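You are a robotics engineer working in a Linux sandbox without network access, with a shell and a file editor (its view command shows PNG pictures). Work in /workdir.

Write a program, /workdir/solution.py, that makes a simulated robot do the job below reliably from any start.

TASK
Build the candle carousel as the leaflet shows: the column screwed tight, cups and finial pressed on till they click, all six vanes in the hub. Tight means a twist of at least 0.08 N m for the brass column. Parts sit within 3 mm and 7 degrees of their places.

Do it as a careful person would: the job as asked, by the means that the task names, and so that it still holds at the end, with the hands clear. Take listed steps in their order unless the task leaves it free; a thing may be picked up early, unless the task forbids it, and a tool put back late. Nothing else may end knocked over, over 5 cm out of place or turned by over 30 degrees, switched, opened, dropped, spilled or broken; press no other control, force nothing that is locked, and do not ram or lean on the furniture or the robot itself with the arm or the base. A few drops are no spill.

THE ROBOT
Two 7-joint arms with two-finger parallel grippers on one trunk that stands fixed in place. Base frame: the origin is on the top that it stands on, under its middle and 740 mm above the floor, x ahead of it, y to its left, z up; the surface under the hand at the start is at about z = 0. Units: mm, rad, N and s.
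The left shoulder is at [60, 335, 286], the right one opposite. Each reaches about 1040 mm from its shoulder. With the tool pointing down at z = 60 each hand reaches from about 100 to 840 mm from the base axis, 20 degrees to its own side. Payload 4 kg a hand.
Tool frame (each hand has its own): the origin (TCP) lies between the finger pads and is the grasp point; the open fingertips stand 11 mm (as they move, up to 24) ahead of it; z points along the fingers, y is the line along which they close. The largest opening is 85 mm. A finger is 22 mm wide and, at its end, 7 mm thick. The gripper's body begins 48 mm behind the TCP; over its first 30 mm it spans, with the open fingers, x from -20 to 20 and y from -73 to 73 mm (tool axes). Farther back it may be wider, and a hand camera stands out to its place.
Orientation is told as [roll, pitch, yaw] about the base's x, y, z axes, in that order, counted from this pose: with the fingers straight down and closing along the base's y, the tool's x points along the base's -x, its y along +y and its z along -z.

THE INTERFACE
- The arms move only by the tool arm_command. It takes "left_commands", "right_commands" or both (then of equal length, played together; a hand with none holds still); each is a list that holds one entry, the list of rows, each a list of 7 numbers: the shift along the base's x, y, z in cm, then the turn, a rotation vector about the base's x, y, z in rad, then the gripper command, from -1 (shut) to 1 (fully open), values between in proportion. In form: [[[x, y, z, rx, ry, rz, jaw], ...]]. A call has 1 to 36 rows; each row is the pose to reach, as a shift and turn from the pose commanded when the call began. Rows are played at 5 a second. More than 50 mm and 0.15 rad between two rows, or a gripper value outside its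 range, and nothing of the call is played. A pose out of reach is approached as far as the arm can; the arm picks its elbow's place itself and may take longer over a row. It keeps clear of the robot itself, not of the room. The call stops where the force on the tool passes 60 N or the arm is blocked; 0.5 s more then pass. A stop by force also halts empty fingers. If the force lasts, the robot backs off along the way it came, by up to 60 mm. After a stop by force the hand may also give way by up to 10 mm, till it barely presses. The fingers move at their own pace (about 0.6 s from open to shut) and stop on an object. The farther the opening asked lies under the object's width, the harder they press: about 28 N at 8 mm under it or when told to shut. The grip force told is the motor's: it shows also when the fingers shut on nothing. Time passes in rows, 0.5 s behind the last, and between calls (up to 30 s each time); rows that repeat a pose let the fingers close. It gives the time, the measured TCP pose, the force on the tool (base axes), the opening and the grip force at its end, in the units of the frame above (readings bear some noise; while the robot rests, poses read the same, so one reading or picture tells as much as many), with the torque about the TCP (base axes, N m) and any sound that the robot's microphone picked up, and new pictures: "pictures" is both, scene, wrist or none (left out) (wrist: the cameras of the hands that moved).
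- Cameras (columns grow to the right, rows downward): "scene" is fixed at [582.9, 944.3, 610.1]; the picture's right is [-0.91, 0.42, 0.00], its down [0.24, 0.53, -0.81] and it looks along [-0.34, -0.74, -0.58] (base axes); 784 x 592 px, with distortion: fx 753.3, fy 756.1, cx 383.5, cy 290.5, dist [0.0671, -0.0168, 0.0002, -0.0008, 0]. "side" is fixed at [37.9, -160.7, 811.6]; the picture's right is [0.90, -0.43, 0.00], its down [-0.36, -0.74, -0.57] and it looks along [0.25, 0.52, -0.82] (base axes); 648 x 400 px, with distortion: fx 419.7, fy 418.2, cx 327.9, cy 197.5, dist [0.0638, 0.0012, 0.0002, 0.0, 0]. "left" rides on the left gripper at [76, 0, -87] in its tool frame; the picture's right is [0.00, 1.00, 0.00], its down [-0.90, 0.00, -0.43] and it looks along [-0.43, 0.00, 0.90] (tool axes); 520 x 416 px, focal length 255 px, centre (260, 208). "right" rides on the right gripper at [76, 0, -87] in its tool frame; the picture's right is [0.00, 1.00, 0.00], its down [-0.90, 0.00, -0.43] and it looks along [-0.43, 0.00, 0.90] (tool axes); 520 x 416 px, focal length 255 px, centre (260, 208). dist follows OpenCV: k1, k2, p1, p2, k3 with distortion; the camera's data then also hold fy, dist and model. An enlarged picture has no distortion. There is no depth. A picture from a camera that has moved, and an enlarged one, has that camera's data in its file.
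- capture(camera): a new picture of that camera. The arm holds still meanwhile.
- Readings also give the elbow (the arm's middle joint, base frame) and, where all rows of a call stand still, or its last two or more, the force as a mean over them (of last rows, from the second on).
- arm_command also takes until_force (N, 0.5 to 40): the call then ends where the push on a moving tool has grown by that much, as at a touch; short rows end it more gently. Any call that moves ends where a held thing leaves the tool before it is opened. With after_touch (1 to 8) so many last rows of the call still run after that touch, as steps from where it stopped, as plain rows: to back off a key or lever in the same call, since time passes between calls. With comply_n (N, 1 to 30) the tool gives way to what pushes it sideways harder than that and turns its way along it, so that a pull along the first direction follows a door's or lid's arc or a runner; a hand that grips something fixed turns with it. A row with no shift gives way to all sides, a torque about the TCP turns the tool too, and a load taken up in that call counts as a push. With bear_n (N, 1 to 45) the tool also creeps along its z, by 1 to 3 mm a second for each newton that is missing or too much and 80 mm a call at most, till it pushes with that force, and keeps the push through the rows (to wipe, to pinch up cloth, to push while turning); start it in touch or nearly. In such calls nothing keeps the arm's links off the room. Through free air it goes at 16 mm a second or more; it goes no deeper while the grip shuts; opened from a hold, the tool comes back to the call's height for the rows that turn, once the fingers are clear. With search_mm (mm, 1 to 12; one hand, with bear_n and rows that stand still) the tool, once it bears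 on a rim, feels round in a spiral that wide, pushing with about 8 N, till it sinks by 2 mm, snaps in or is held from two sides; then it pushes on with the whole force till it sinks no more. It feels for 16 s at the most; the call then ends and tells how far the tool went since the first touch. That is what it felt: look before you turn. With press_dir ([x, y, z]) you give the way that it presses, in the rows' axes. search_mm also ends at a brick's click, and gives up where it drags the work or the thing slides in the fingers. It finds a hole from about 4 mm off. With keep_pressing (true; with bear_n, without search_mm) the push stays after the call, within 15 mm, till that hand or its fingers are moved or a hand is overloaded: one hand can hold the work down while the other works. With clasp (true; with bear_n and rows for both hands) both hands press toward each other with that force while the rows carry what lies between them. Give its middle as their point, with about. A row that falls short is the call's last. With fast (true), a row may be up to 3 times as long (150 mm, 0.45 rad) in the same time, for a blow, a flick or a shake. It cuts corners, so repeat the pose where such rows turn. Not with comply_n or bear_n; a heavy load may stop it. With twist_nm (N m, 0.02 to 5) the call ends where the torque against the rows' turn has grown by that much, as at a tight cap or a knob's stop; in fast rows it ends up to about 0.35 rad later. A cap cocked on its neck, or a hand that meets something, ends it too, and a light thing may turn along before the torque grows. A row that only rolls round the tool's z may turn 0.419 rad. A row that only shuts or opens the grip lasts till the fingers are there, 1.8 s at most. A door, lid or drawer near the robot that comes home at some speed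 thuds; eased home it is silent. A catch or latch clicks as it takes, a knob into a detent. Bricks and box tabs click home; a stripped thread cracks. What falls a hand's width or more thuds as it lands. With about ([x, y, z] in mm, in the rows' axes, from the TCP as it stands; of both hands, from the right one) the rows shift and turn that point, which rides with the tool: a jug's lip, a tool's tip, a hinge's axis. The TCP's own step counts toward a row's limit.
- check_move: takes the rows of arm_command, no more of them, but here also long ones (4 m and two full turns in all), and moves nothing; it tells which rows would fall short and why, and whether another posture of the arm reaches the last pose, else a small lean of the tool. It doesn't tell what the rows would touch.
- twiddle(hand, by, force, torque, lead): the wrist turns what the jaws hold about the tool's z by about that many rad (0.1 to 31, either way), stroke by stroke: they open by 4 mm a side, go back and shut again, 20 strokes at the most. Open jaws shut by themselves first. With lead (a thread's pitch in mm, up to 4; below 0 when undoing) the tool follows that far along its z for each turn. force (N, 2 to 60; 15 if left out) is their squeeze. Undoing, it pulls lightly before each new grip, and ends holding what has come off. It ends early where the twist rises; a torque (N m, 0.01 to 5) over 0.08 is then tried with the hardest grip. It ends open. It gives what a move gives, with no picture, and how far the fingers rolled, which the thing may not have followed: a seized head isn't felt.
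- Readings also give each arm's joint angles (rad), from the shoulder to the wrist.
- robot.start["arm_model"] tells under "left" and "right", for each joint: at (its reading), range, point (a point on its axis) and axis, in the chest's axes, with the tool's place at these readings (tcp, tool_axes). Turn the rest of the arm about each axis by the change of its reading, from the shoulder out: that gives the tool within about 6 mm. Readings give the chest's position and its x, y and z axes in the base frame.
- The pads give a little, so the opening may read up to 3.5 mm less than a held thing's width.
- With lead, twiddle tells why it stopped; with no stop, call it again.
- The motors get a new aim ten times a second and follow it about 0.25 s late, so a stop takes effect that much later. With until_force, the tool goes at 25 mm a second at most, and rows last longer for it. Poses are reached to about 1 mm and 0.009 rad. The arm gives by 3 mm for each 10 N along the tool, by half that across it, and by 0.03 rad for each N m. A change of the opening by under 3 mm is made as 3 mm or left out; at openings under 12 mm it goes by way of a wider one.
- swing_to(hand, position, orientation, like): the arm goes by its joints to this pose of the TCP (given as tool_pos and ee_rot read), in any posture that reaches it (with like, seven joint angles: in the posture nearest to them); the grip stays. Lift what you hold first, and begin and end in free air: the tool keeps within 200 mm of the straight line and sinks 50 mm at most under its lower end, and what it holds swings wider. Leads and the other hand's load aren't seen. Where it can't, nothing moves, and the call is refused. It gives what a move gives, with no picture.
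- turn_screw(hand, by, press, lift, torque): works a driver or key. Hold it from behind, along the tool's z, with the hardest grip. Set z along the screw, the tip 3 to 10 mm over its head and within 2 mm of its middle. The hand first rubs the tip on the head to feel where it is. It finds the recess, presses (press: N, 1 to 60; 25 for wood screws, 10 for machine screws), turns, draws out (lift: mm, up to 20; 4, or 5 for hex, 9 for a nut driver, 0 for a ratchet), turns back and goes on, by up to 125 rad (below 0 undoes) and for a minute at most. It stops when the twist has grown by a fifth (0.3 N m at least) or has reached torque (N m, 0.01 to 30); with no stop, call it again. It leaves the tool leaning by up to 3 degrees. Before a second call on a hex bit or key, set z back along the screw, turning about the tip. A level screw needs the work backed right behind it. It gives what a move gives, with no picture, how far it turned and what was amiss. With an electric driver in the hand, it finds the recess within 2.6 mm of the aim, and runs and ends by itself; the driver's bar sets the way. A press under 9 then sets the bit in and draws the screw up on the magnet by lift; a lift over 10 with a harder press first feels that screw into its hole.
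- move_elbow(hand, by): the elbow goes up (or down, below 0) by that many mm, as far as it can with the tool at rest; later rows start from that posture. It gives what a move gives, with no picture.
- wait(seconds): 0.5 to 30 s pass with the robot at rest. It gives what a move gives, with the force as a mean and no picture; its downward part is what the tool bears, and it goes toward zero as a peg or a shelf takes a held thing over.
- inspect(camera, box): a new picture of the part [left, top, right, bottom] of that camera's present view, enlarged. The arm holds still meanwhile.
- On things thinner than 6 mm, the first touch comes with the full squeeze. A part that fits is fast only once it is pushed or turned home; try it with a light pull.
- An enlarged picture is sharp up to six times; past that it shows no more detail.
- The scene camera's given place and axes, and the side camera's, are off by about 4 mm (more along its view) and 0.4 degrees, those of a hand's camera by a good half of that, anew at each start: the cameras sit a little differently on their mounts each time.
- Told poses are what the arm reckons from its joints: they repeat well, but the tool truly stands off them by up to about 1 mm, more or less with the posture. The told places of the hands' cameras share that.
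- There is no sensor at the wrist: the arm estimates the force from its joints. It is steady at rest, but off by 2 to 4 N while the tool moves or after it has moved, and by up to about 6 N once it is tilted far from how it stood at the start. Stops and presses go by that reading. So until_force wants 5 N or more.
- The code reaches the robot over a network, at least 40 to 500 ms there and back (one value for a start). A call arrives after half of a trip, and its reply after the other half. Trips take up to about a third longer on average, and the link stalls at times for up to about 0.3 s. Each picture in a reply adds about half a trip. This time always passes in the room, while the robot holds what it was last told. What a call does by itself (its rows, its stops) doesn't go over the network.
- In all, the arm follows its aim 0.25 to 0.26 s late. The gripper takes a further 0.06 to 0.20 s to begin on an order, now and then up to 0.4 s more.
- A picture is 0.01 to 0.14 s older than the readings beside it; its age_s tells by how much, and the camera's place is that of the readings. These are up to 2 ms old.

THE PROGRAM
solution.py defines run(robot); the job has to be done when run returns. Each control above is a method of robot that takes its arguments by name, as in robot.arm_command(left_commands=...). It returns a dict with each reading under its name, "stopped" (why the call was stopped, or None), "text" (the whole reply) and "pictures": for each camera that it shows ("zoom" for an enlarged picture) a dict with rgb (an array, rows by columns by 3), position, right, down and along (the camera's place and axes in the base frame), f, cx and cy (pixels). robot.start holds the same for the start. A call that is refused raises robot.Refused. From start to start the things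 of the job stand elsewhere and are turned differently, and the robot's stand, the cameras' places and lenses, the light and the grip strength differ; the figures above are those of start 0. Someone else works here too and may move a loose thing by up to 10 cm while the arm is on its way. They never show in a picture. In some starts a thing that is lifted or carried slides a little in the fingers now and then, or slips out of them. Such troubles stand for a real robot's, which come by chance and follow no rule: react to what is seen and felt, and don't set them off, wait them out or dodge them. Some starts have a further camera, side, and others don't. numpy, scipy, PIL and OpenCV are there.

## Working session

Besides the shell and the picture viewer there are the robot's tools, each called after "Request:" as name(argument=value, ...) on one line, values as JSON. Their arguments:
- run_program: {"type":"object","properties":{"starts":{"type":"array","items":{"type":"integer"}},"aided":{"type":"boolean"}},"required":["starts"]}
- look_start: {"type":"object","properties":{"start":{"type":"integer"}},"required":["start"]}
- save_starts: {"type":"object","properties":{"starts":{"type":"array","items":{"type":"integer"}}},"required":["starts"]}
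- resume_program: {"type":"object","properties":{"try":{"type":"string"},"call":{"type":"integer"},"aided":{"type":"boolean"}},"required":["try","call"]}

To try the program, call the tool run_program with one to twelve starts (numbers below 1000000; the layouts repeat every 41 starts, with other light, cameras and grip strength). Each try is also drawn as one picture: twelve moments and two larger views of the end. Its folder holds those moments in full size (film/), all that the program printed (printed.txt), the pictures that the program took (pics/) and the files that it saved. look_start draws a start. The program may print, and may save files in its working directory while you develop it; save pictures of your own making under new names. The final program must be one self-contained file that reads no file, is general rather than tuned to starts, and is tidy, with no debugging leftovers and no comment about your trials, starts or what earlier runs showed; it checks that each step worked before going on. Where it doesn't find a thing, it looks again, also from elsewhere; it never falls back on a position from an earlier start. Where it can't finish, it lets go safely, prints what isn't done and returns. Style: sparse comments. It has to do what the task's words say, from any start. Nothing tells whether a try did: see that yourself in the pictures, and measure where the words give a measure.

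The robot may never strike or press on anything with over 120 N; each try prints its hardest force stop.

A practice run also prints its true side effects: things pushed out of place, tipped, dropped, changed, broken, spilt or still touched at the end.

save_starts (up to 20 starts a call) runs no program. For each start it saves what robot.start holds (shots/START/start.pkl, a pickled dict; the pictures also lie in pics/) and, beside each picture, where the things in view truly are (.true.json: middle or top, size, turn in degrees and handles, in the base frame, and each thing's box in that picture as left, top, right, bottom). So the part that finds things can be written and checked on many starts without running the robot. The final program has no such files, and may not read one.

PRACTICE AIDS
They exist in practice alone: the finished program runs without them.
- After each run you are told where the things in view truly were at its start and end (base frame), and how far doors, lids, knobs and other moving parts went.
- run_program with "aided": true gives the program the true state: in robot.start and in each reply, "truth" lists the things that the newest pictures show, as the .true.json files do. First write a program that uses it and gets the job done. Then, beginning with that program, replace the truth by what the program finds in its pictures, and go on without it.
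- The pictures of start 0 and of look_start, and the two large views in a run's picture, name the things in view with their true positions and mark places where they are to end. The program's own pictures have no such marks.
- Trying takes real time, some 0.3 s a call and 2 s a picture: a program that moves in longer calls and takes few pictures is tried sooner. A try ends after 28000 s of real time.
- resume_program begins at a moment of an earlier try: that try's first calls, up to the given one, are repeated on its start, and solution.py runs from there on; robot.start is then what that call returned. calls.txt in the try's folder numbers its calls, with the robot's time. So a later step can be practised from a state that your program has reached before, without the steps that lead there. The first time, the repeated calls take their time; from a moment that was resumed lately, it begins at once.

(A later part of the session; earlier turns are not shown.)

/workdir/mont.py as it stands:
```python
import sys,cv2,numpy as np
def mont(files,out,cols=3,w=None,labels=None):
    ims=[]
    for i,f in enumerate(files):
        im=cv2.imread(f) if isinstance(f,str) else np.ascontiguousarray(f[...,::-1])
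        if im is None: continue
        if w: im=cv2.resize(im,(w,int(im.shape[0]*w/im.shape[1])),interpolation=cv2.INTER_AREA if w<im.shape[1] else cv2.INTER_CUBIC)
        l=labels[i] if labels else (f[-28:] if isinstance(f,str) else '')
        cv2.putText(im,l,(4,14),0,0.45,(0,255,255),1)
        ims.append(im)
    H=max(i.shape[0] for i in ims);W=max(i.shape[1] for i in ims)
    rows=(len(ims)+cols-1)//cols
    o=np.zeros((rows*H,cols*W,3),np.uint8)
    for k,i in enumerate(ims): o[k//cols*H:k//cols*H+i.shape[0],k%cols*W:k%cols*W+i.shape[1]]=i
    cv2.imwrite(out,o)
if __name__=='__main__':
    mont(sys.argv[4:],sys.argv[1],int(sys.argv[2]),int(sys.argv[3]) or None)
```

```bash
cd /workdir; sed -n 1,330p src/e_job.py
```

```text
# ---------------------------------------------------------------- taking parts up and setting them down

# where the pads meet a part, how far ahead of the TCP that is, and the part's width there
Grip = namedtuple('Grip', 'contact depth width')
GRIPS = {COLUMN: Grip((0, 0, 98), 12, 14), CUP: Grip((0, 0, 23.6), 10, 28), CANDLE: Grip((0, 0, 40), 11, 13),
         HUB: Grip((0, 0, 13), 12, 56), FINIAL: Grip((0, 0, 9), 18, 20), VANE: Grip((7.5, 0, 25), 18.7, 4)}
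BY_COLUMN = Grip((0, 0, 118), 12, 14)

BY_TAB = Grip((0, 0, 3.5), 17.5, 11)
FALLEN_GRIPS = {COLUMN: [Grip((0, 0, 50), 12, 14)], CUP: [GRIPS[CUP], Grip((0, 0, 7), 18, 22)],
                CANDLE: [Grip((0, 0, 30), 12, 13)], HUB: [GRIPS[HUB]], FINIAL: [Grip((0, 0, 10), 18, 20)],
                VANE: [BY_TAB, Grip((35, 0, 24.5), 14, 15), Grip((35, 0, 24.5), 19, 15),
                       Grip((17, 0, 24.5), 16, 15), Grip((52, 0, 25), 14, 20), Grip((62, 0, 25), 14, 35)]}
# from how far off upright a part still tips onto its foot
TIPPING = {BASE: 3 * DEG, COLUMN: 3 * DEG, CUP: 15 * DEG, CANDLE: 3 * DEG, HUB: 55 * DEG, FINIAL: 3 * DEG}

Plan = namedtuple('Plan', 'score arm grasp choice goal')
Take = namedtuple('Take', 'arm grip tool load lean room')
SPINS = np.arange(36) * 10 * DEG
LEANS = np.array([0, -10, 10, -20, 20, -30, 30]) * DEG


def grasp(grip, spin, lean):
    """The tool's pose in the frame of the part."""
    return tool_pose(grip.contact, spin, lean) @ shift(z=-grip.depth)


def low_grasp(grip, part, yaw, lean):
    """The tool's pose at a lying part, with the pads' low corners just above what it lies on."""
    contact, tip = apply(part.pose, grip.contact), pad_tip(grip.width)
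    height, sin, cos = contact[2] - part.bottom() - 1.2, abs(np.sin(lean)) + 1e-6, np.cos(lean)
    deep = min(tip - grip.depth, height / (sin + cos))
    aside = max(0, 11 - (height - deep * cos) / sin)
    return tool_pose(contact, yaw, lean) @ shift(np.sign(lean) * aside, 0, deep - tip) if deep > .5 else None


def righting_lean(load):
    """The lean of the hand at which its load stands upright."""
    return np.arctan2(load.pose[0, 2], -load.pose[2, 2])


def put_leans(load):
    """The leans of the hand that stand its load up and that lay it flat; None for one that is too much."""
    need = righting_lean(load)
    most = np.clip(need, -45 * DEG, 45 * DEG)
    stand = most if abs(need - most) <= TIPPING[load.shape] else need
    flat = wrap(need + np.pi / 2, np.pi)
    return [lean if abs(lean) < 56 * DEG else None for lean in (stand, flat)]


def alike(shape):
    """The turns about its axis that leave a part as it is."""
    return np.arange(0, 2 * np.pi - .01, shape.period or SPINS[1])


def nearest_alike(shape, seat, pose):
    spin = bearing((inv(seat) @ pose)[:3, 0])
    return seat @ turn(z=spin - (wrap(spin, shape.period) if shape.period else 0))


class Handler(Bench):
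    def plans(self, part, grip, goals, hosts=()):
        """Arms, grasps of the part and its poses at a goal; little lean and much room come first."""
        here, there = self.room(but=part.family()), self.room(but=[*hosts, *part.family()])
        spins = (18, 0) if part.shape is VANE else range(36)
        twists = [0] if part is self.base else np.round(alike(part.shape) / SPINS[1]).astype(int)
        usual, pool = self.right if part.shape is VANE else self.left, []
        for lean, arm in product(LEANS, self.arms):
            tools = {s: part.pose @ grasp(grip, SPINS[s], lean) for s in spins}
            takes = {s: arm.mark(tool, grip.width + 16, here) for s, tool in tools.items() if slant(tool) < 45 * DEG}
            for choice, goal in enumerate(goals):
                put = lru_cache(None)(lambda s: arm.mark(goal @ grasp(grip, SPINS[s], lean), grip.width + 8, there))
                pairs = [(sorted([takes[s], put((s + k) % 36)]), s, k) for s in takes if takes[s] > 0 for k in twists]
                pairs = [(low + .1 * high, s, k) for (low, high), s, k in pairs if low > 0]
                if pairs:
                    room, spin, twist = max(pairs)
                    score = room - 8 * abs(lean) - .5 * choice - 3 * (arm is not usual)
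                    pool.append(Plan(score, arm, grasp(grip, SPINS[spin], lean), choice, goal @ turn(z=SPINS[twist])))
            pool.sort(key=lambda plan: plan.score)
            while arm is self.arms[-1] and pool and (pool[-1].score > 1 or lean == LEANS[-1]):
                yield pool.pop()

    def plan(self, part, grip, goals, hosts=()):
        """The best plan whose two ends the arm can get to, or None."""
        tried = {}

        def open_way(arm, pose, tool):
            key = arm, tool.tobytes()
            if key not in tried and len(tried) < 14:
                tried[key] = self.gets_to(arm, Thing(part.shape, pose), tool, grip.width + 8)
            return tried.get(key)

        return next((plan for plan in self.plans(part, grip, goals, hosts)
                     if all(open_way(plan.arm, pose, pose @ plan.grasp) for pose in (part.pose, plan.goal))), None)

    def gets_to(self, arm, part, tool, opening):
        return self.route(arm, backed(tool, part), opening, [tool]) is not None

    def reach_for(self, arm, part, relative, opening):
        """Brings the open fingers round the part."""
        self.travel(arm, backed(part.pose @ relative, part), opening)
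        before = part.pose
        self.check(arm, part)
        self.close_in(arm, part, nearest_alike(part.shape, part.pose, before) @ relative)

    def close_in(self, arm, part, tool):
        arm.settle(backed(tool, part))
        if arm.feel(tool, 10):
            arm.move(backed(tool, part))
            raise Mishap(f'something is in the way to the {part.shape.name}', part.middle)
        arm.settle(tool)

    def seize(self, arm, part, width):
        opening = arm.asked
        arm.grip(0)
        if not (1 if part.shape is VANE else width - 4.5) < arm.opening < width + 3:
            arm.grip(opening)
            arm.move(backed(arm.pose, part))
            raise Mishap(f'the fingers did not get the {part.shape.name}', part.middle)
        arm.hold(part)

    def pick(self, arm, part, relative, grip, slack=16):
        self.reach_for(arm, part, relative, grip.width + slack)
        if Thing(fingers(round(grip.width)), arm.pose).bottom() < 2.5:
            arm.feel(shift(z=-3.5) @ arm.pose, 5, .7)
            arm.move(shift(z=.8 + pad_tip(grip.width) - pad_tip(arm.opening)) @ arm.pose)
        self.loose.remove(part)
        self.seize(arm, part, grip.width)
        arm.move(shift(z=4 if part is self.base else 20) @ arm.pose, step=10)

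    def let_go(self, arm):
        """Opens the fingers and draws them back from what they held."""
        part = arm.held()[0]
        arm.grip(min(arm.opening + 9, 85))
        arm.move(backed(arm.pose, part), step=15)
        return part

    def set_down(self, arm, tool, height):
        self.travel(arm, shift(z=height) @ tool)
        arm.feel(shift(z=-.3) @ tool, 8, 1.5)
        return self.let_go(arm)

    def takes(self, part):
        """The ways to take up a fallen part."""
        clearance, skin = self.room(but=[part]), part.skin()
        for grip, lean in product(FALLEN_GRIPS[part.shape], np.arange(-45, 53, 7.5) * DEG):
            if part.shape is VANE:
                yaws = bearing(part.pose[:3, 0]) + SPINS[[9, 27] if grip is BY_TAB else [0, 18]]
            else:
                yaws = bearing(part.pose[:3, 2]) + SPINS[::3 if abs(part.pose[2, 2]) > .98 else 18]
            for yaw in yaws:
                tool = low_grasp(grip, part, yaw, lean)
                if tool is None or any(Thing(hand(round(grip.width + more)), tool).gap(skin) < 0 for more in (3, 12)):
                    continue
                load = Thing(part.shape, inv(tool) @ part.pose)
                if part.shape is VANE:
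                    # Shutting the fingers turns the vane's faces flat against them.
                    pivot, normal = apply(load.pose, grip.contact), load.pose[:3, 0 if grip is BY_TAB else 2]
                    square = between(normal, np.array([0, np.sign(normal[1]), 0]))
                    load.pose = shift(*pivot) @ turn(*square * (norm(square) < .5)) @ shift(*-pivot) @ load.pose
                for arm in self.arms:
                    room = arm.mark(tool, grip.width + 12, clearance)
                    if room > -1:
                        yield Take(arm, grip, tool, load, lean, room)

    def take_up(self, part, take):
        self.pick(take.arm, part, inv(part.pose) @ take.tool, take.grip, 12)
        take.arm.load = take.load

    def free_spot(self, arm, load, opening, lean, near, wanted=lambda part: True):
        """A pose of the hand, at that lean, that sets its load on a clear stretch of the table; or None."""
        clearance, tried = self.room(), 0
        spots = np.array(list(product(range(0, 700, 35), repeat=2)))
        spots = spots[(spots @ self.ground[:, :2].T + self.ground[:, 2]).max(1) < 0]
        for spot, yaw in product(sorted(spots, key=lambda spot: norm(spot - near[:2])), SPINS[::3]):
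            tool = tool_pose((0, 0, 0), yaw, lean)
            part = Thing(load.shape, tool @ load.pose)
            low = min(part.bottom(), Thing(hand(round(opening)), tool).bottom() - 1.5)
            place = shift(*spot - part.middle[:2], -low)
            tool, part = place @ tool, Thing(load.shape, place @ part.pose)
            if arm.reaches(tool, 130 * DEG) and clearance(part) > 20 and arm.mark(tool, opening + 9, clearance) > 9:
                tried += 1
                if tried % 5 == 1 and wanted(part) and self.gets_to(arm, part, tool, opening + 9):
                    return tool
                if tried > 150:
                    break

    def put_aside(self, arm):
        leans = [] if arm.load.shape is VANE else [lean for lean in put_leans(arm.load) if lean is not None]
        for lean in *leans, 0:
            tool = self.free_spot(arm, arm.load, arm.opening, lean, self.base.middle + (130, 200, 0))
            if tool is not None:
                self.hint = self.set_down(arm, tool, 15).middle
                return
        raise Mishap(f'there is no free spot for the {arm.load.shape.name}')

    def relay(self, part, goals, hosts):
        """Stands a round part up, else lays it flat, else only moves it, to where a hand can go on with it."""
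        def handy(put):
            if tilt(put.pose) > TIPPING[part.shape] + 8 * DEG:
                stages = 1 if abs(put.pose[2, 2]) < .35 else 2
                return any(lean is not None for take in self.takes(put) for lean in put_leans(take.load)[:stages])
            put = Thing(part.shape, shift(*put.pose[:2, 3]))
            return any(plan.score > -2 for plan in self.plans(put, GRIPS[part.shape], goals, hosts))

        options, barred, patience = [], [], 12
        for take in self.takes(part):
            for stage, lean in enumerate([*put_leans(take.load), take.lean]):
                if lean is not None:
                    fall = abs(righting_lean(take.load) - lean) * (stage == 0)
                    cost = 100 * stage + 6 * fall + 3 * (lean ** 2 + take.lean ** 2) - min(take.room, 6)
                    options.append((cost, take, lean))
        for _, take, lean in sorted(options, key=lambda option: option[0]):
            if any(take is other for other in barred) or not patience:
                continue
            if not self.gets_to(take.arm, part, take.tool, take.grip.width + 12):
                barred.append(take)
                continue
            patience -= 1
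            spot = self.free_spot(take.arm, take.load, take.grip.width, lean, part.middle, handy)
            if spot is not None:
                self.take_up(part, take)
                self.hint = self.set_down(take.arm, spot, 15).middle
                return True

    # ------------------------------------------------------------ from hand to hand

    def rescue(self, vane):
        """Takes up a fallen vane, if it can be so that the other hand gets at its stem; tells with which arm."""
        def cost(take):
            handy = take.grip in FALLEN_GRIPS[VANE][:3] and abs(take.load.pose[1, :3]).max() > .999
            angle = np.arccos(-take.load.pose[2, 2])
            return 20 * (not handy) + 6 * abs(angle - 1.65) + 3 * take.lean ** 2 - min(take.room, 5)

        for take in sorted(self.takes(vane), key=cost)[:40]:
            if self.gets_to(take.arm, vane, take.tool, take.grip.width + 12):
                self.take_up(vane, take)
                return take.arm

    def meetings(self, giver, goals, hosts):
        """Poses for the hand with the vane, each with the other hand's grasp and the goal that it then reaches."""
        taker, grip, options = self.other(giver), GRIPS[VANE], []
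        clearance, there = self.room(), self.room(but=hosts)
        giving = Thing(hand(round(giver.opening + 9)), np.eye(4))
        for spin, lean in product((0, np.pi), LEANS[:5]):
            relative = grasp(grip, spin, lean)
            second = giver.load.pose @ relative
            gap = min(giving.gap(Thing(hand(18), second @ shift(z=-back)).skin()) for back in (0, 20))
            choices = [k for k, goal in enumerate(goals) if taker.mark(goal @ relative, 12, there) > 0]
            if gap < 1.5 or not choices:
                continue
            level = turn(*between(unit(UP + second[:3, 2]), -UP))
            for x, y, z, yaw in product((250, 320, 390), (80, 160, 240), (220, 290, 360), SPINS[::2]):
                tool = shift(x, y, z) @ turn(z=yaw) @ level
                if giver.reaches(tool) and taker.reaches(tool @ second):
                    cost = giver.strain(tool) + taker.strain(tool @ second) + z / 200 + abs(lean) - min(gap, 6) / 3
                    options.append((cost, tool, relative, choices[0]))
        for _, tool, relative, choice in sorted(options, key=lambda option: option[0]):
            vane = giver.held(tool)[0]
            if (clearance(vane) > 15 and giver.mark(tool, 24, clearance, 60) > 9
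                    and taker.mark(vane.pose @ relative, 20, clearance, 60) > 9):
                yield tool, relative, choice

    def hand_over(self, giver, goals, hosts):
        """Passes the vane to the other hand, which takes it as the hub needs it; tells the goal chosen."""
        taker = self.other(giver)
        self.park(taker)
        for tool, relative, choice in islice(self.meetings(giver, goals, hosts), 0, 40, 4):
            giver.staying = True
            try:
                if not self.route(giver, tool, giver.opening):
                    continue
                self.travel(giver, tool)
                vane = giver.held()[0]
                if not self.gets_to(taker, vane, vane.pose @ relative, 18):
                    continue
                self.travel(taker, backed(vane.pose @ relative, vane), 18)
                own, facing = (arm.look(vane.corners()) for arm in (giver, taker))
                own.cover.pop()
                facing.cover += own.cover
                vane = refine([own, facing], vane, (), (2, 2, 2, .1, .1, .1), reaches=(3, 3, 2, 2, 1.4, 1))
                vane.pose, agrees = measure(facing, vane, (), (3, 3, 0, 0, 0, 0), (2, 2, .5, .02, .02, .02), facing.axes)
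                if agrees < .35:
                    break
                self.close_in(taker, vane, vane.pose @ relative)
                self.seize(taker, vane, 5)
                self.let_go(giver)
                return choice
            finally:
                giver.staying = False
        raise Mishap('the hands could not pass the vane on')


# ---------------------------------------------------------------- the job

# what takes a part, where, how deep, and where the part waits while the camera lines it up
Fit = namedtuple('Fit', 'host seats entry lookout')
LEAFLET = {COLUMN: Fit(BASE, [shift(z=24)], 6, (0, 0, 25)),
           CUP: Fit(BASE, [socket @ shift(z=1) for socket in SOCKETS], 4, (0, 0, 45)),
           CANDLE: Fit(CUP, [shift(z=8)], 16, (0, 0, 35)),
           HUB: Fit(COLUMN, [shift(z=119.5)], 21.5, (28, 0, 14)),
           FINIAL: Fit(HUB, [shift(z=28)], 7, (0, 0, 30)),
           VANE: Fit(HUB, SLOTS, 17, (0, 32, 25))}

TURNING_HAND = Shape('hand', None, [lathe((25, 24), (42, -20), (72, -60)), lathe((100, -80), (100, -175), (55, -330))])


class Job(Handler):
    def __init__(self, robot):
        super().__init__(robot)
        self.robot, self.fast, self.target = robot, [], None

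    def build(self):
        failures = 0
        for _ in range(70):
            try:
                if not self.advance():
                    break
                failures = 0
            except (Mishap, self.robot.Refused) as trouble:
                print(trouble)
                near = getattr(trouble, 'near', None)
                self.hint = self.hint if near is None else near
                failures += 3 if 'not in sight' in str(trouble) else 1
                if failures > 7:
                    break
        self.withdraw()
        undone = list(self.left_to_do())
```

```bash
cd /workdir; sed -n 331,640p src/e_job.py
```

```text
        print('not done: ' + ', '.join(undone) if undone else 'the carousel is built')

    def advance(self):
        """Takes the leaflet's next step; False when there is none."""
        if self.ground is None:
            self.survey()
        for arm in self.arms:
            if arm.load and (not self.target or arm.misses > 2):
                self.target = None
                self.put_aside(arm)
        if self.hint is not None:
            if self.base in self.loose and any(part.shape is VANE for part in self.base.family()):
                self.look_over()
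            self.search(COUNTS, chain(self.views_of(self.hint), self.rounds(*self.arms)))
            self.hint = None
        if self.base not in self.loose:
            raise Mishap('the base is not in sight', self.base.middle)
        for shape in LEAFLET:
            if self.slack(shape):
                (self.tighten if shape is COLUMN else self.press)(self.slack(shape)[0])
                return True
            if self.free_seats(shape):
                self.install(shape)
                return True
        self.look_over()
        return self.hint is not None

    def withdraw(self):
        for arm in self.arms:
            try:
                if arm.load:
                    self.put_aside(arm)
                self.park(arm)
            except (Mishap, self.robot.Refused) as trouble:
                print(trouble)

    def free_seats(self, shape):
        fit = LEAFLET[shape]
        return [(host, seat) for host in self.base.family() if host.shape is fit.host for seat in fit.seats
                if all(norm((host.pose @ seat - part.pose)[:3, 3]) > 9 for part in host.fitted)]

    def slack(self, shape):
        return [part for part in self.base.family()
                if part.shape is shape and shape in (COLUMN, CUP, FINIAL) and part not in self.fast]

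    def left_to_do(self):
        for shape in LEAFLET:
            short = COUNTS[shape] - sum(part.shape is shape for part in self.base.family())
            if short:
                yield f'{short} x {shape.name} not fitted'
            if self.slack(shape):
                yield f'{shape.name} not made fast'

    def adopt(self, thing, eye):
        for host, seat in self.free_seats(thing.shape):
            goal = nearest_alike(thing.shape, host.pose @ seat, thing.pose)
            if abs(goal - thing.pose)[:3, 3].max() < 3 and tilt(inv(goal) @ thing.pose) < .15:
                host.fitted.append(Thing(thing.shape, goal))
                return
        super().adopt(thing, eye)

    def look_over(self):
        """Finds how the hub has turned, and whether the parts that only stand in their seats are still there."""
        for arm, pose in islice(self.views_of(self.base.middle), 1):
            self.travel(arm, pose, 85)
            picture = arm.look(apply(self.base.pose, lathe((80, 0), (100, 180))))
            self.check(arm, self.base, picture)
            hub, wood = next(part for part in self.base.family() if part.shape is HUB), picture.colour('wood')

            def matches(angle):
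                change = hub.pose @ turn(z=angle) @ inv(hub.pose)
                vanes = [Thing(VANE, change @ part.pose) for part in hub.fitted if part.shape is VANE]
                return wood[picture.silhouette(vanes) > 0].mean() - .03 * abs(angle)

            hub.move_to(hub.pose @ turn(z=max(np.arange(-180, 180, 2) * DEG, key=matches)))
            for part in [part for part in self.base.family() if part.shape in RACKED]:
                others = self.screens(part)
                if picture.shows(part.skin(), others).mean() > .4 and fill(picture, part, others) < .15:
                    self.hint = self.unseat(part)

    def unseat(self, part):
        next(host for host in self.base.family() if part in host.fitted).fitted.remove(part)
        return part.middle

    # ------------------------------------------------------------ fitting

    def install(self, shape):
        arm = next((arm for arm in self.arms if arm.load), None) or self.fetch(shape)
        if arm:
            host, seat = self.target
            arm.misses += 1
            self.insert(arm, host, seat)
            part = self.let_go(arm)
            host.fitted.append(part)
            self.verify(arm, part, host.pose @ seat)

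    def fetch(self, shape):
        """Takes up a loose part of that kind and chooses its seat; None if the part first had to be turned."""
        self.target = None
        if shape in (CUP, CANDLE, HUB) and self.margin(self.base.pose, self.room(self.base.family())) < 0:
            self.shift_base()
        seats = self.free_seats(shape)
        host, seat = seats[0]
        parts = sorted((part for part in self.loose if part.shape is shape), key=lambda part: apart(part.pose, host.pose))
        if not parts:
            raise Mishap(f'a {shape.name} is not in sight', self.base.middle)
        if shape is VANE:
            # The hemmed-in vanes go first, while they have the choice of slots; the hub is kept in balance.
            parts.sort(key=lambda part: min(apart(part.pose, post.pose) for post in self.fixtures))
            weight = sum(part.middle - host.middle for part in host.fitted)
            seats.sort(key=lambda pair: np.round((host.pose @ pair[1])[:2, 0] @ weight[:2] / 20))
        elif shape is HUB:
            away = bearing(host.pose[:3, 3] - self.right.shoulder)
            seats = [(host, seat @ turn(z=away + 30 * DEG - bearing(host.pose[:3, 0])))]
        else:
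            seats = seats[:1]
        goals = [host.pose @ seat for host, seat in seats]
        for part in parts:
            plan = self.plan(part, GRIPS[shape], goals, [host])
            if plan:
                self.pick(plan.arm, part, plan.grasp, GRIPS[shape])
                self.target = seats[plan.choice]
                return plan.arm
        for part in sorted(parts, key=lambda part: -tilt(part.pose)):
            if shape is VANE and (giver := self.rescue(part)):
                self.target = seats[self.hand_over(giver, goals, [host])]
                return self.other(giver)
            if shape is not VANE and self.relay(part, goals, [host]):
                return None
        raise Mishap(f'no hand can take the {shape.name}')

    def lookout(self, arm, host, seat):
        """A pose near the seat from which the camera sees both it and the held part."""
        shape, clearance = arm.load.shape, self.room(but=[host])
        fit, options = LEAFLET[shape], []
        for twist, side in product(alike(shape), (1, -1) if fit.lookout[1] else (1,)):
            tool = host.pose @ seat @ turn(z=twist) @ inv(arm.load.pose)
            offset = apply(turn(z=lean_and_yaw(tool)[1]), np.multiply(fit.lookout, (1, side, 1))) + fit.entry * UP
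            pose = shift(*offset) @ tool
            room = min(arm.mark(p, arm.opening + 9, clearance, 0, 0) for p in (tool, pose))
            awkward = .5 * abs(arm.roll(pose) - arm.roll(arm.pose)) + 2 * (not arm.reaches(shift(z=30) @ pose))
            options.append((room - awkward * (room > 3), pose))
        score, pose = max(options, key=lambda option: option[0])
        if score < -1.5:
            raise Mishap(f'the hand has no room at the {host.shape.name}')
        return pose

    def insert(self, arm, host, seat):
        shape = arm.load.shape
        entry = LEAFLET[shape].entry
        self.travel(arm, self.lookout(arm, host, seat))
        self.check(arm, self.base)
        picture = arm.look(np.vstack([arm.held()[0].corners(), apply(host.pose @ seat, ring(15, entry))]), 12)
        self.measure_load(arm, picture)
        if host is not self.base:
            self.check(arm, host, picture)
        goal = nearest_alike(shape, host.pose @ seat, arm.held()[0].pose)
        tool, over = (goal @ shift(z=height) @ inv(arm.load.pose) for height in (-.3, entry + 3))
        high = shift(z=max(8, arm.pose[2, 3] - over[2, 3])) @ over
        arm.move(high, step=15)
        if not arm.feel(over, 10):
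            for offset in (0, 0, 0), *ring(1.6, 0, 6):
                arm.settle(shift(*offset) @ over)
                if self.sink(arm, shift(*offset) @ tool, entry):
                    return
                arm.move(shift(*offset) @ over, step=10)
        arm.move(high, step=10)
        raise Mishap(f'the {shape.name} did not go in')

    def sink(self, arm, tool, entry):
        """Lowers the held part into its seat, and wiggles it if it sticks on the way."""
        arm.feel(tool, 8, 1.5)
        short = arm.pose[2, 3] - tool[2, 3]
        if 2 < short < entry / 2:
            arm.play([shift(*point, -k / 5) @ arm.pose for k, point in enumerate(np.tile(ring(1, 0, 6)[:, :2], (3, 1)))],
                     until_force=7)
            return arm.pose[2, 3] - tool[2, 3] < 3.5
        return short < min(2.5, entry / 2)

    def measure_load(self, arm, picture):
        """Finds how the part lies in the fingers, where it may have slid."""
        part, axes = arm.held()[0], arm.pose[:3, :3]
        picture.cover.pop()
        firm = measure(picture, part, (), (1, 1, 0, 0, 0, 0), (.5, .5, .5, .01, .01, .02), axes)
        slid = measure(picture, part, (), (7, 0, 10, 0, .35, 0), (3, .5, 3, .01, .2, .02), axes)
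        pose, agrees = slid if slid[1] > firm[1] + .1 else firm
        if agrees > .4:
            arm.load.pose = inv(arm.pose) @ pose
        picture.cover += arm.held()

    def verify(self, arm, part, seat):
        picture = arm.look(part.corners())
        sag = 1.5 if part.shape is VANE else .3
        seen = self.confirm(picture, part, .4, spread=(2, 2, 0, 0, 0, 0), sigma=(1, 1, sag, .03, .03, .03))
        if not seen or norm((seat - part.pose)[:3, 3]) > 3.5:
            raise Mishap(f'the {part.shape.name} is not in its seat', self.unseat(part))
        if part.shape is not VANE:
            part.move_to(nearest_alike(part.shape, seat, part.pose))

    # ------------------------------------------------------------ making fast

    def stance(self, part, grip, arms, leans, opening):
        """An arm and its pose, relative to the part, to work on a fitted part."""
        clearance = self.room(but=[part, self.base])
        for lean, arm in product(leans, sorted(arms, key=self.parked)):
            tools = [part.pose @ grasp(grip, spin, lean) for spin in SPINS]
            marks = np.array([arm.mark(tool, opening, clearance, 30) for tool in tools])
            turning = np.array([abs(arm.roll(tool) - arm.roll(arm.pose)) for tool in tools])
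            if marks.max() > 0:
                return arm, grasp(grip, SPINS[np.argmax(marks - turning * (marks > 3) / 2)], lean)
        raise Mishap(f'no hand can get at the {part.shape.name}')

    def press(self, part):
        opening = 14 if part.shape is CUP else 0
        on_top = Grip((0, 0, part.shape.high[2]), pad_tip(opening), 0)
        arm, relative = self.stance(part, on_top, self.arms, LEANS[:5], opening)
        self.travel(arm, shift(z=14) @ part.pose @ relative, opening)
        over = shift(z=2) @ part.pose @ relative
        arm.settle(over)
        arm.sounds = ''
        for force in (19, 25, 31, 37):
            arm.play([arm.pose] * 6, bear_n=force, press_dir=[0, 0, -1])
            if 'snap' in arm.sounds or 'click' in arm.sounds:
                self.fast.append(part)
                part.move_to(part.pose @ shift(z=-1))
                break
        arm.move(shift(z=20) @ over)
        if part not in self.fast:
            raise Mishap(f'the {part.shape.name} did not click', self.unseat(part))

    def tighten(self, column):
        arm, relative = self.stance(column, GRIPS[COLUMN], [self.left], [0], 30)
        self.steady_base()
        try:
            self.reach_for(arm, column, relative, 30)
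            for _ in range(4):
                reply = arm.note(self.robot.twiddle(hand=arm.side, by=31, lead=1, torque=.13))
                if reply['stopped']:
                    break
            arm.grip(30)
            arm.move(shift(z=70) @ arm.pose)
        finally:
            self.park(arm)
            self.right.staying = False
            self.right.move(shift(z=25) @ self.right.pose, step=8)
            self.right.move(self.right.pose @ shift(z=-60), step=20)
            self.park(self.right)
        if 'twist' not in (reply['stopped'] or ''):
            raise Mishap('the column is not tight')
        column.move_to(self.base.pose @ shift(z=20))
        self.fast.append(column)

    def steady_base(self):
        """The right hand bears on the base, leaning out from where the left one will turn."""
        arm, centre = self.right, self.base.pose[:3, 3]
        clearance = self.room(but=[self.base], extra=[Thing(TURNING_HAND, tool_pose(centre + 130 * UP, 0))])
        options = []
        for aside, lean, roll in product(range(-45, 46, 15), (32, 40), (-35, 0, 35)):
            tool = (shift(*centre) @ turn(z=bearing(centre - arm.shoulder) + aside * DEG)
                    @ grasp(Grip((-62, 0, 24), pad_tip(0), 0), 0, -lean * DEG) @ turn(z=roll * DEG))
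            if all(norm(apply(tool, (0, 0, 24)) - (self.base.pose @ socket)[:3, 3]) > 28 for socket in SOCKETS):
                room = arm.mark(tool, 0, clearance, 70)
                options.append((room - (abs(aside) + lean + abs(roll) / 2) / 50 * (room > 3), tool))
        score, tool = max(options, key=lambda option: option[0])
        if score < 0:
            raise Mishap('the right hand has no room at the base')
        self.travel(arm, tool @ shift(z=-70), 0)
        arm.move(shift(z=5) @ tool, step=20)
        arm.feel(shift(z=-4) @ tool, 6, 1)
        arm.play([arm.pose] * 8, bear_n=15, keep_pressing=True, press_dir=[0, 0, -1])
        arm.staying = True

    # ------------------------------------------------------------ the base's place

    def margin(self, pose, clearance):
        """By how much the left hand reaches all sockets and the right one all slots."""
        reach = [self.left.slack(apply(pose @ socket, (0, 0, 34))) for socket in SOCKETS]
        reach.append(self.right.slack(apply(pose, (0, 0, 225))) - 26)
        return min(reach) if min(reach) < -30 else min(*reach, clearance(Thing(BASE, pose)) - 5)

    def shift_base(self):
        base, clearance = self.base, self.room(self.base.family())
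        places = [shift(x, y) @ turn(z=bearing(base.pose[:3, 0]) + spin * DEG)
                  for x, y, spin in product(range(280, 440, 8), range(200, 330, 8), range(-60, 60, 10))]
        goal = max(places, key=lambda pose: min(self.margin(pose, clearance), 8) - apart(pose, base.pose) / 100)
        if apart(goal, base.pose) < 10 and self.margin(goal, clearance) < self.margin(base.pose, clearance) + 4:
            return
        plan = self.plan(base, BY_COLUMN, [goal])
        if plan:
            self.pick(plan.arm, base, plan.grasp, BY_COLUMN)
            base.move_to(on_table(self.set_down(plan.arm, plan.goal @ inv(plan.arm.load.pose), 4).pose))
            self.loose.append(base)
            self.check(plan.arm, base)


def run(robot):
    Job(robot).build()
```

```bash
cd /workdir; cat hook.py build.py; cat fake.py t_r.py t_s.py t_log.py t_f.py
```

```text
# ================================================================ dev hook (not in the final file)
import pickle as _pickle, time as _time, traceback as _tb, os as _os, base64 as _b64, zlib as _zlib, io as _io
np.set_printoptions(precision=1, suppress=True, linewidth=200)
_BAD, _MOST = [], 5
_NAMES = {BASE: 'base', COLUMN: 'column', CUP: 'cup', CANDLE: 'candle', HUB: 'hub', FINIAL: 'finial', VANE: 'vane'}
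_MID = {CANDLE: (0, 0, 31), VANE: (36.5, 0, 17.4)}


class _Rec:
    def __init__(s, robot):
        s.r, s.Refused, s.start, s.n, s.log, s.truth, s.clock, s.last = robot, robot.Refused, robot.start, 0, [], [], 0, None
        s.log.append(('start', {}, s.strip(robot.start)))

    def strip(s, reply):
        return {**reply, 'pictures': {k: {**v, 'rgb': None} for k, v in (reply.get('pictures') or {}).items()}}

    def __getattr__(s, name):
        def call(**kw):
            s.n += 1
            try:
                reply = getattr(s.r, name)(**kw)
            except s.Refused as e:
                s.log.append((name, kw, str(e))); _say('REFUSED', name, e); raise
            s.log.append((name, kw, s.strip(reply)))
            s.clock = reply.get('clock', s.clock)
            if reply.get('pictures'):
                s.truth = reply.get('truth') or []
            if reply.get('heard'): _say('heard', reply['heard'])
            if reply.get('stopped'): _say('stopped', name, reply['stopped'][:90])
            if name in ('swing_to', 'move_elbow'): _say('  ' + name, kw['hand'], reply[kw['hand'] + '_elbow'])
            if name == 'twiddle': _say('twiddle', reply.get('fingers rolled'), reply.get('strokes'))
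            if name == 'check_move' and 'every row' not in reply['text']: _say('check_move', reply['text'][:150].replace('\n', ' '))
            return reply
        return call


def _say(*a):
    line = ' '.join(map(str, (f'[{_R.n} {_R.clock:.0f}s]', *a))); _LOG.append(line)
    if type(_R.r).__name__ == 'Replay': print(line)


def _err(thing):
    c = [t for t in _R.truth if _NAMES[thing.shape] in t['name']]
    if not c: return 'no truth'
    m = apply(thing.pose, _MID.get(thing.shape, thing.shape.middle))
    t = min(c, key=lambda t: norm(m - t['centre']))
    return f"at {m} err {m - t['centre']} tilt {tilt(thing.pose) / DEG:.1f}/{t.get('tilt')} yaw {bearing(thing.pose[:3, 0]) / DEG:.0f}/{t['yaw']}"


def _patch(cls, name):
    def deco(f):
        old = getattr(cls, name); setattr(cls, name, lambda *a, **k: f(old, *a, **k))
    return deco


_measure, _agree = measure, [0]


def measure(*a, **k):
    out = _measure(*a, **k); _agree[0] = out[1]; _agree.append((a, k, out)); del _agree[1:-3]
    return out


@_patch(Bench, 'confirm')
def _(old, s, picture, thing, *a, **k):
    ok = old(s, picture, thing, *a, **k)
    _say('  confirm' if ok else '  reject', thing.shape.name, f'{_agree[0]:.2f}', _err(thing))
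    return ok


@_patch(Job, 'measure_load')
def _(old, s, arm, picture):
    before = arm.load.pose.copy(); old(s, arm, picture)
    _say('  load', arm.load.shape.name, f'{_agree[0]:.2f}', 'moved', (arm.load.pose - before)[:3, 3], _err(arm.held()[0]), 'op', arm.opening)


@_patch(Handler, 'pick')
def _(old, s, arm, part, rel, grip, *a):
    lean, yaw = lean_and_yaw(part.pose @ rel)
    _say('PICK', arm.side, part.shape.name, part.pose[:3, 3], f'tilt {tilt(part.pose) / DEG:.0f} lean {norm(lean) / DEG:.0f} yaw {yaw / DEG:.0f}')
    old(s, arm, part, rel, grip, *a)
    if a: _say('  got', arm.opening)


@_patch(Handler, 'set_down')
def _(old, s, arm, tool, *a):
    t = arm.held(tool)[0]
    _say('PUT', t.shape.name, t.middle, f'tilt {tilt(t.pose) / DEG:.0f} drop {t.bottom():.1f} lean {slant(tool) / DEG:.0f}')
    return old(s, arm, tool, *a)


_free_fit, _FITS = free_fit, []


def free_fit(pair, shape, middle, known):
    t, q = _free_fit(pair, shape, middle, known)
    _say('  STRAY', shape.name, f'{q:.2f}', f'bottom {t.bottom():.1f} up', t.pose[2, :3], _err(t))
    _FITS.append((_R.n, [(p.rgb.astype(np.uint8), p.eye, p.axes, p.focal, p.centre, p.cover) for p in pair], shape, middle, known, _R.truth))
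    return t, q


@_patch(Job, 'insert')
def _(old, s, arm, host, seat):
    name = arm.load.shape.name
    if _DROPS.get(name) and _RND.random() < _DROPS[name][0]:
        _DROPS[name].pop(0)
        way = [p for c in [s.route(arm, s.lookout(arm, host, seat), arm.opening)] for a, b in zip([arm.pose] + c, c) for p in arm.way(a, b, 25)]
        k = _RND.integers(1, len(way) + 1); rows = arm.rows(way[:36]); k = min(k, len(rows))
        rows = rows[:k + 2] + [rows[:k + 2][-1]] * 2; rows = [r[:6] + [min(1, (arm.opening + 10) / 42.5 - 1) if i >= k - 1 else -1] for i, r in enumerate(rows)][:36]
        _say('DROP', name, 'at', way[k - 1][:3, 3])
        r = _R.arm_command(**{arm.side + '_commands': [rows]}); r['stopped'] = 'left the tool'; arm.asked = arm.opening + 10
        arm.note(r)
    old(s, arm, host, seat)


@_patch(Handler, 'seize')
def _(old, s, arm, part, width):
    o = s.other(arm)
    if o.load: _say('  MEET', f'{_agree[0]:.2f}', arm.pose[:3, 3], f'slants {slant(o.pose) / DEG:.0f} {slant(arm.pose) / DEG:.0f}', 'shifted', part.middle - o.held()[0].middle, _err(part))
    old(s, arm, part, width)


@_patch(Arm, 'feel')
def _(old, s, goal, *a):
    out = old(s, goal, *a)
    if a[1:]: _say('  feel off', s.pose[:3, 3] - goal[:3, 3])
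    return out


class _P(_pickle.Pickler):
    def persistent_id(s, o):
        if isinstance(o, _Rec): return 'robot'
        if isinstance(o, Shape):
            for k, v in globals().items():
                if v is o: return k
            return ('shape', o.name, o.colour, [p.tolist() for p in o.pieces])
        if isinstance(o, type) and o.__name__ in ('Thing', 'Arm', 'Job'): return o.__name__


class _U(_pickle.Unpickler):
    def persistent_load(s, k):
        if k == 'robot': return _R
        return Shape(k[1], k[2] if k[3:] else None, [np.array(p) for p in k[-1]]) if isinstance(k, tuple) else globals()[k]


@_patch(Job, 'advance')
def _(old, s):
    for arm in s.arms: arm.lens = {**arm.lens, 'rgb': np.zeros((416, 520, 3), np.uint8)}
    f = _io.BytesIO(); _P(f).dump(s); _STATES[_R.n] = _zlib.compress(f.getvalue())
    _say('-- advance', f'cpu {_time.process_time():.0f}')
    try:
        return old(s)
    except (Mishap, _R.Refused) as e:
        _say('MISHAP', e); _BAD.extend([1] * ('slipped' not in str(e)))
        if len(_BAD) >= _MOST: raise SystemError('enough')
        raise


for _name in ('tighten', 'press', 'shift_base', 'relay', 'put_aside', 'look_over', 'rescue', 'hand_over'):
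    @_patch(Job, _name)
    def _(old, s, *a, _name=_name, **k):
        _say(_name.upper(), *[getattr(getattr(x, 'shape', x), 'name', '') for x in a]); return old(s, *a, **k)


@_patch(Bench, 'view')
def _(old, s, arm, goal):
    _say('  view', arm.side, goal[:3, 3]); return old(s, arm, goal)


@_patch(Bench, 'park')
def _(old, s, arm, afresh=False):
    if afresh: _say('NO ROUTE', arm.side, arm.pose[:3, 3])
    return old(s, arm, afresh)


_STATES, _RESUME, _LOG, _DROPS, _RND, _SCENARIO = {}, None, [], {}, np.random.default_rng(), None


def run(robot):
    global _R
    _R = _Rec(robot)
    try:
        if _RESUME:
            _R.n = _RESUME[0]
            job = _U(_io.BytesIO(_zlib.decompress(_b64.b64decode(_RESUME[1])))).load()
        else:
            job = Job(_R)
        (_SCENARIO or Job.build)(job)
    except Exception:
        print(_tb.format_exc()[-500:] if len(_BAD) < _MOST else 'enough')
    finally:
        _say('END')
        if type(robot).__name__ != 'Replay': 
            _P(open('fits.pkl', 'wb')).dump(_FITS); _pickle.dump((_R.log, _STATES), open('record.pkl', 'wb')); open('log.txt', 'w').write('\n'.join(_LOG) + '\n')
"""build.py [dev|final] [run_dir call]"""
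import sys,glob,pickle,base64
src=''.join(open(f).read() for f in sorted(glob.glob('/workdir/src/*.py')))
if sys.argv[1]=='dev':
    src+=open('/workdir/hook.py').read()
    if len(sys.argv)>2:
        st=pickle.load(open(sys.argv[2]+'/record.pkl','rb'))[1];n=int(sys.argv[3])
        src+=f'\n_RESUME=({n},{base64.b64encode(st[n])!r})\n'
compile(src,'s','exec');open('/workdir/solution.py','w').write(src);print(len(src.splitlines()),'lines')
"""kinematic stand-in for the robot, perception by truth: tests planning only"""
exec(open('/workdir/replay.py').read())
_OLD=Replay('017_start0');_s=_OLD.state(404);LEAF=_s.leaflet
def rests(shape):
    D={VANE:[(-.193,.981,0),(-.193,-.981,0),(0,-.731,.682),(0,-.17,.986)],CUP:[(0,0,-1),(0,0,1),(.992,0,-.128)],
       HUB:[(0,0,-1),(1,0,0),(.46,0,.887)],FINIAL:[(0,0,-1),(.992,0,.128)],COLUMN:[(0,0,-1),(.998,0,.066)],CANDLE:[(0,0,-1),(1,0,0)],BASE:[(0,0,-1)]}[shape]
    return [unit(np.array(d,float)) for d in D]
def lay(shape,down,xy,yaw):
    t=Thing(shape,turn(z=yaw)@turn(*between(down+1e-6,-UP)));t.pose=shift(*np.array(xy)-t.middle[:2],-t.bottom())@t.pose;return t
def fall(t):
    d=-t.pose[2,:3];R=rests(t.shape)
    if t.shape is not VANE: R=[np.r_[unit(d[:2]+1e-6)*r[0],r[2]] for r in R]
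    r=max(R,key=lambda r:r@d)
    if t.shape is HUB and d[2]<-.45: r=R[0]
    t=nudge(t,[0,0,0,*between(t.pose[:3,:3]@r,-UP)]);return nudge(t,[0,0,-t.bottom(),0,0,0])
class Fake:
    class Refused(Exception): pass
    def __init__(s,n):
        s.start=pickle.load(open(f'/workdir/shots/{n}/start.pkl','rb'));s.world=start_truth(n);s.calls=0
        s.st={k:v for k,v in s.start.items() if k!='pictures'};s.st.update(pictures={},stopped=None,heard='snap',text='');s.width=0
    def poses(s,side,rows):
        a=getattr(s.job,side);return a,[shift(*np.array(r[:3])*10+a.pose[:3,3])@turn(*r[3:6])@frame(axes=a.pose[:3,:3]) for r in rows]
    def put(s,a,p):
        s.st[a.side+'_tool_pos']=p[:3,3].tolist();s.st[a.side+'_ee_rot']=Rotation.from_matrix((p@FINGERS_DOWN)[:3,:3]).as_euler('xyz').tolist()
        s.st[a.side+'_elbow']=(a.shoulder+a.wrist(p)-FOREARM*a.forearm(p)).tolist()
    def arm_command(s,**k):
        side='left' if 'left_commands' in k else 'right';rows=k[side+'_commands'][0];assert 0<len(rows)<=36
        R=np.array([[0]*7]+rows);assert norm(np.diff(R[:,:3],axis=0),axis=1).max()<5.01
        assert max((Rotation.from_rotvec(R[1:,3:6])*Rotation.from_rotvec(R[:-1,3:6]).inv()).magnitude())<.1501
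        a,P=s.poses(side,rows);s.put(a,P[-1]);op=(rows[-1][6]+1)*42.5;s.st[side+'_opening']=op or s.width;s.st['clock']+=len(rows)/5+.7
        return dict(s.st)
    def check_move(s,**k):
        side='left' if 'left_commands' in k else 'right';rows=k[side+'_commands'][0];assert len(rows)<=36,len(rows);a,P=s.poses(side,rows)
        return {'text':'every row is in reach' if all(a.reaches(p,175*DEG) for p in P) else 'short'}
    def swing_to(s,hand,position,orientation): s.put(getattr(s.job,hand),PARKING[hand]);return dict(s.st)
    def move_elbow(s,**k): return dict(s.st)
    def twiddle(s,**k): return {**s.st,'stopped':'twist'}
def _take_in(s,arm,pic,shapes):
    w=_R.r.world
    for t in list(w):
        if t.shape in shapes:
            w.remove(t)
            if t.shape is BASE: s.base.move_to(t.pose);t=s.base
            if t.shape in RACKED and t.pose[2,3]>2 and tilt(t.pose)<.1:
                s.racks+=[rack(o.pose[:3,3],t.pose[:3,3]) for o in s.loose if o.shape is t.shape and apart(o.pose,t.pose)<70]
            s.loose.append(t)
Bench.take_in=_take_in;Bench.find_strays=lambda *a:0;Bench.confirm=lambda *a,**k:True;Job.measure_load=lambda *a:0;Arm.calibrate=lambda s:0
Arm.look=lambda s,*a:s.picture(s.lens,s.pose);find_leaflet=lambda *a:LEAF;fill=lambda *a:1
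refine=lambda p,t,*a,**k:t;measure=lambda p,t,*a:(t.pose,1)
@_patch(Handler,'seize')
def _(old,s,arm,part,w): _R.r.width=w;old(s,arm,part,w)
@_patch(Handler,'set_down')
def _(old,s,*a):
    t=old(s,*a);_R.r.width=0
    if t.shape is not BASE: _R.r.world.append(fall(t))
    return t
@_patch(Job,'verify')
def _(old,s,*a): _R.r.width=0;old(s,*a)
def begin(n):
    global _R
    _LOG.clear();F=Fake(n);_R=_Rec(F);F.job=Job(_R);return F,F.job
"""relay planning on random lying parts"""
exec(open('/workdir/fake.py').read())
shape=globals()[sys.argv[1]];seeds=range(int(sys.argv[2]),int(sys.argv[3]))
for seed in seeds:
    rnd=np.random.default_rng(seed);F,job=begin([0,1,2,3,5,7][seed%6])
    with contextlib.redirect_stdout(io.StringIO()):
        job.survey()
        if shape is not COLUMN: job.base.move_to(shift(322,254)@turn(z=15*DEG))
        for sh in LEAFLET:
            if sh is shape: break
            while job.free_seats(sh):
                h,seat=job.free_seats(sh)[0];t=[t for t in job.loose if t.shape is sh][0];job.loose.remove(t);t.pose=h.pose@seat@shift(z=-4*(sh is COLUMN));h.fitted.append(t);job.fast.append(t)
        L=[t for t in job.loose if t.shape is shape];src=L[rnd.integers(len(L))]
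        for t in L:
            if t is src or shape is not VANE or rnd.random()<.7: job.loose.remove(t)
        keep=[t for t in job.loose if t.shape is shape];job.fixtures+=keep;job.loose=[t for t in job.loose if t not in keep];job.missing=lambda s:1*(s is shape and bool(F.world))
        R=rests(shape);k=rnd.integers(len(R));cl=job.room()
        while True:
            xy=src.middle[:2]+rnd.random()**2*(job.base.middle[:2]-src.middle[:2])+rnd.normal(0,25,2);t=lay(shape,R[k],xy,rnd.random()*7)
            if cl(t)>1 and all(o.gap(t.skin())>1 for o in job.things()): break
        job.loose.append(t);_LOG.clear();t0=time.time();res='loop';gap=cl(t)
        try:
            for i in range(5):
                if job.hint is not None: job.search([shape],job.views_of(job.hint));job.hint=None
                try: arm=job.fetch(shape)
                except Mishap as e:
                    if 'pass' not in str(e): raise
                    job.put_aside([a for a in job.arms if a.load][0]);continue
                if arm: job.lookout(arm,*job.target);res='ok';break
        except Mishap as e: res=str(e)
    print(seed,'rest',k,xy.round(),f'gap {gap:.0f}',res,f'{time.time()-t0:.0f}s',' | '.join(' '.join(w[2:4]+w[-6:]).replace('tilt ','t').replace('lean ','l').replace('yaw ','y').replace('drop ','d') for w in (l.split() for l in _LOG if 'PICK' in l or 'PUT' in l)),*[l.split('MEET')[1][5:45] for l in _LOG if 'MEET' in l],flush=True)
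exec(open('/workdir/replay.py').read())
def load_fits(run):
    out=[]
    for n,pair,shape,middle,known,truth in _U(open(f'/workdir/runs/{run}/fits.pkl','rb')).load():
        P=[]
        for rgb,eye,axes,focal,centre,cover in pair:
            p=Picture.__new__(Picture);p.rgb=rgb.astype(np.float32);p.eye,p.axes,p.focal,p.centre,p.cover=eye,axes,focal,centre,cover;p.extent=np.array(rgb.shape[1::-1]);P.append(p)
        out.append((n,P,shape,middle,known,truth))
    return out
if __name__=='__main__' and sys.argv[0]=='t_s.py':
    ims=[]
    for a in sys.argv[1:]:
        run,k=a.split(':');n,P,shape,middle,known,truth=load_fits(run)[int(k)];t0=time.time()
        t,q=_free_fit(P,shape,middle,known);print(a,middle,q,t.middle,t.pose[2,:3],t.bottom(),time.time()-t0,P[0].extent)
        ims+=[cv2.resize(draw(p,[t],known,1),(640,512)) for p in P]
    mont(ims,'tmp/a.png',2)
import pickle,sys,numpy as np
np.set_printoptions(precision=1,suppress=True,linewidth=200)
log,st=pickle.load(open(f'/workdir/runs/{sys.argv[1]}/record.pkl','rb'));off=min(st)
a,b=int(sys.argv[2]),int(sys.argv[3]);want=sys.argv[4:] 
for i in range(a,b+1):
    n,kw,r=log[i-off]
    if n=='check_move': continue
    if isinstance(r,str): print(i,n,r);continue
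    side=kw.get('hand') or kw.get('camera') or ('left' if 'left_commands' in kw else 'right')
    o={k:v for k,v in kw.items() if 'commands' not in k and k not in('hand','camera','box')}
    s=f'{i} {n[:7]} {side[0]} '
    if side+'_commands' in kw: s+=f"{len(kw[side+'_commands'][0])}r "
    if side+'_tool_pos' in r: s+=f"{np.array(r[side+'_tool_pos'])} {np.degrees(r[side+'_ee_rot']).round()} F{np.array(r[side+'_ft_force'])} op {r[side+'_opening']} {o or ''} {(r['stopped'] or '')[:60]}"
    if r.get('pictures'): s+=' '.join(f"{t['name'][-6:]}{t['centre']}y{t['yaw']:.0f}t{t.get('tilt')}" for t in r.get('truth') or [] if any(w in t['name'] for w in want))
    print(s)
exec(open('/workdir/fake.py').read())
for n in map(int,sys.argv[1:]):
    F,job=begin(n);t=time.time();o=io.StringIO()
    with contextlib.redirect_stdout(o): job.build()
    P=[l.split() for l in _LOG if 'PICK' in l]
    print(n,o.getvalue().strip()[-80:],' '.join(p[3][0]+p[4][:2]+p[-3] for p in P),job.base.pose[:2,3].round(),f'{time.time()-t:.0f}s',*[l for l in _LOG if any(w in l for w in ('ROUTE','MISHAP','RELAY','swing'))],flush=True)
```

```bash
cd /workdir; cat replay.py | head -60; ls runs/019*; time python t_s.py 019_start15:0 019_start4:0
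```

```text
"""offline replay of a recorded try:  R=Replay(run); job=R.go(from_call,until_call)"""
import glob,pickle,json,time,os,sys,io,zlib,contextlib
for _f in sorted(glob.glob('/workdir/src/*.py'))+['/workdir/hook.py']: exec(compile(open(_f).read(),_f,'exec'))
from mont import mont
exec(open('/workdir/dev.py').read().split('linewidth=160)')[1])
_MOST=1e9
class Halt(BaseException): pass
class Replay:
    offline=1
    class Refused(Exception): pass
    def __init__(s,run):
        s.dir=run if '/' in run else '/workdir/runs/'+run;s.log,s.states=pickle.load(open(s.dir+'/record.pkl','rb'));s.i=0;s.until=1e9
        s.files={}
        s.start=s.fill(0)
        k=0
        s.picno={}
        for i,(n,kw,r) in enumerate(s.log):
            s.picno[i]=i
    def fill(s,i):
        r=s.log[i][2]
        if isinstance(r,str): raise s.Refused(r)
        pics={}
        for k,v in r['pictures'].items():
            f=s.picfile(i,k)
            pics[k]={**v,'rgb':cv2.imread(f)[...,::-1].copy() if f else np.zeros((416,520,3),np.uint8)}
        return {**r,'pictures':pics}
    def picfile(s,i,k):
        if not s.files:
            fs=sorted(glob.glob(s.dir+'/pics/*.png'),key=lambda f:int(os.path.basename(f).split('_')[0]))
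            nums=sorted({int(os.path.basename(f).split('_')[0]) for f in fs})
            idx=[j for j,(n,kw,r) in enumerate(s.log) if not isinstance(r,str) and r['pictures']]
            s.files=dict(zip(idx[::-1],nums[::-1])) if len(idx)!=len(nums) and not s.log[0][2]['pictures'] else dict(zip(idx,nums))
        f=f'{s.dir}/pics/{s.files.get(i,-1):03d}_{k}.png'
        return f if os.path.exists(f) else None
    def __getattr__(s,name):
        def call(**kw):
            s.i+=1
            if s.i>s.until or s.i>=len(s.log): raise Halt
            if s.log[s.i][0]!=name: print('diverged at',s.i,name,s.log[s.i][0]);raise Halt
            return s.fill(s.i)
        return call
    def state(s,n):
        global _R
        _R=_Rec(s);_R.n=n;s.i=n-min(s.states)
        return _U(_io.BytesIO(zlib.decompress(s.states[n]))).load()
    def go(s,until,frm=None,quiet=True):
        frm=max(k for k in s.states if k<until) if frm is None else frm
        job=s.state(frm);s.until=until-min(s.states)
        if frm==0:
            for a in job.arms: a.lens=s.start['pictures'][a.side]
        with contextlib.redirect_stdout(io.StringIO() if quiet else sys.stdout):
            try: job.build()
            except Halt: pass
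        return job
def last_fits(n=1,k=1):
    ims=[]
    for a,kw,(pose,q) in _agree[1:][-n:]:
        pic,t=a[:2];o=a[2] if len(a)>2 else ()
        ims.append(draw(pic,[Thing(t.shape,pose)],o,k))
    return ims
runs/019_start15:
calls.txt
film
film.png
fits.pkl
log.txt
pics
printed.txt
record.pkl
solution.py

runs/019_start31:
calls.txt
film
film.png
fits.pkl
log.txt
pics
printed.txt
record.pkl
solution.py

runs/019_start4:
calls.txt
film
film.png
fits.pkl
log.txt
pics
printed.txt
record.pkl
solution.py

runs/019_start6:
calls.txt
film
film.png
fits.pkl
log.txt
pics
printed.txt
record.pkl
solution.py
019_start15:0 [ 26.2 139.9  -5.2] 0.4046430847468864 [ 16.7 150.5  21.3] [-0.3  1.   0. ] -2.2692778449528177 1.8765065670013428 [520 416]
019_start4:0 [104.9 204.9  14.2] 0.7142020332013969 [110.9 210.   13.5] [ 0.   0.7 -0.7] 1.8632733218000155 1.981261968612671 [520 416]
real	0m4.295s
user	0m4.437s
sys	0m0.064s
```

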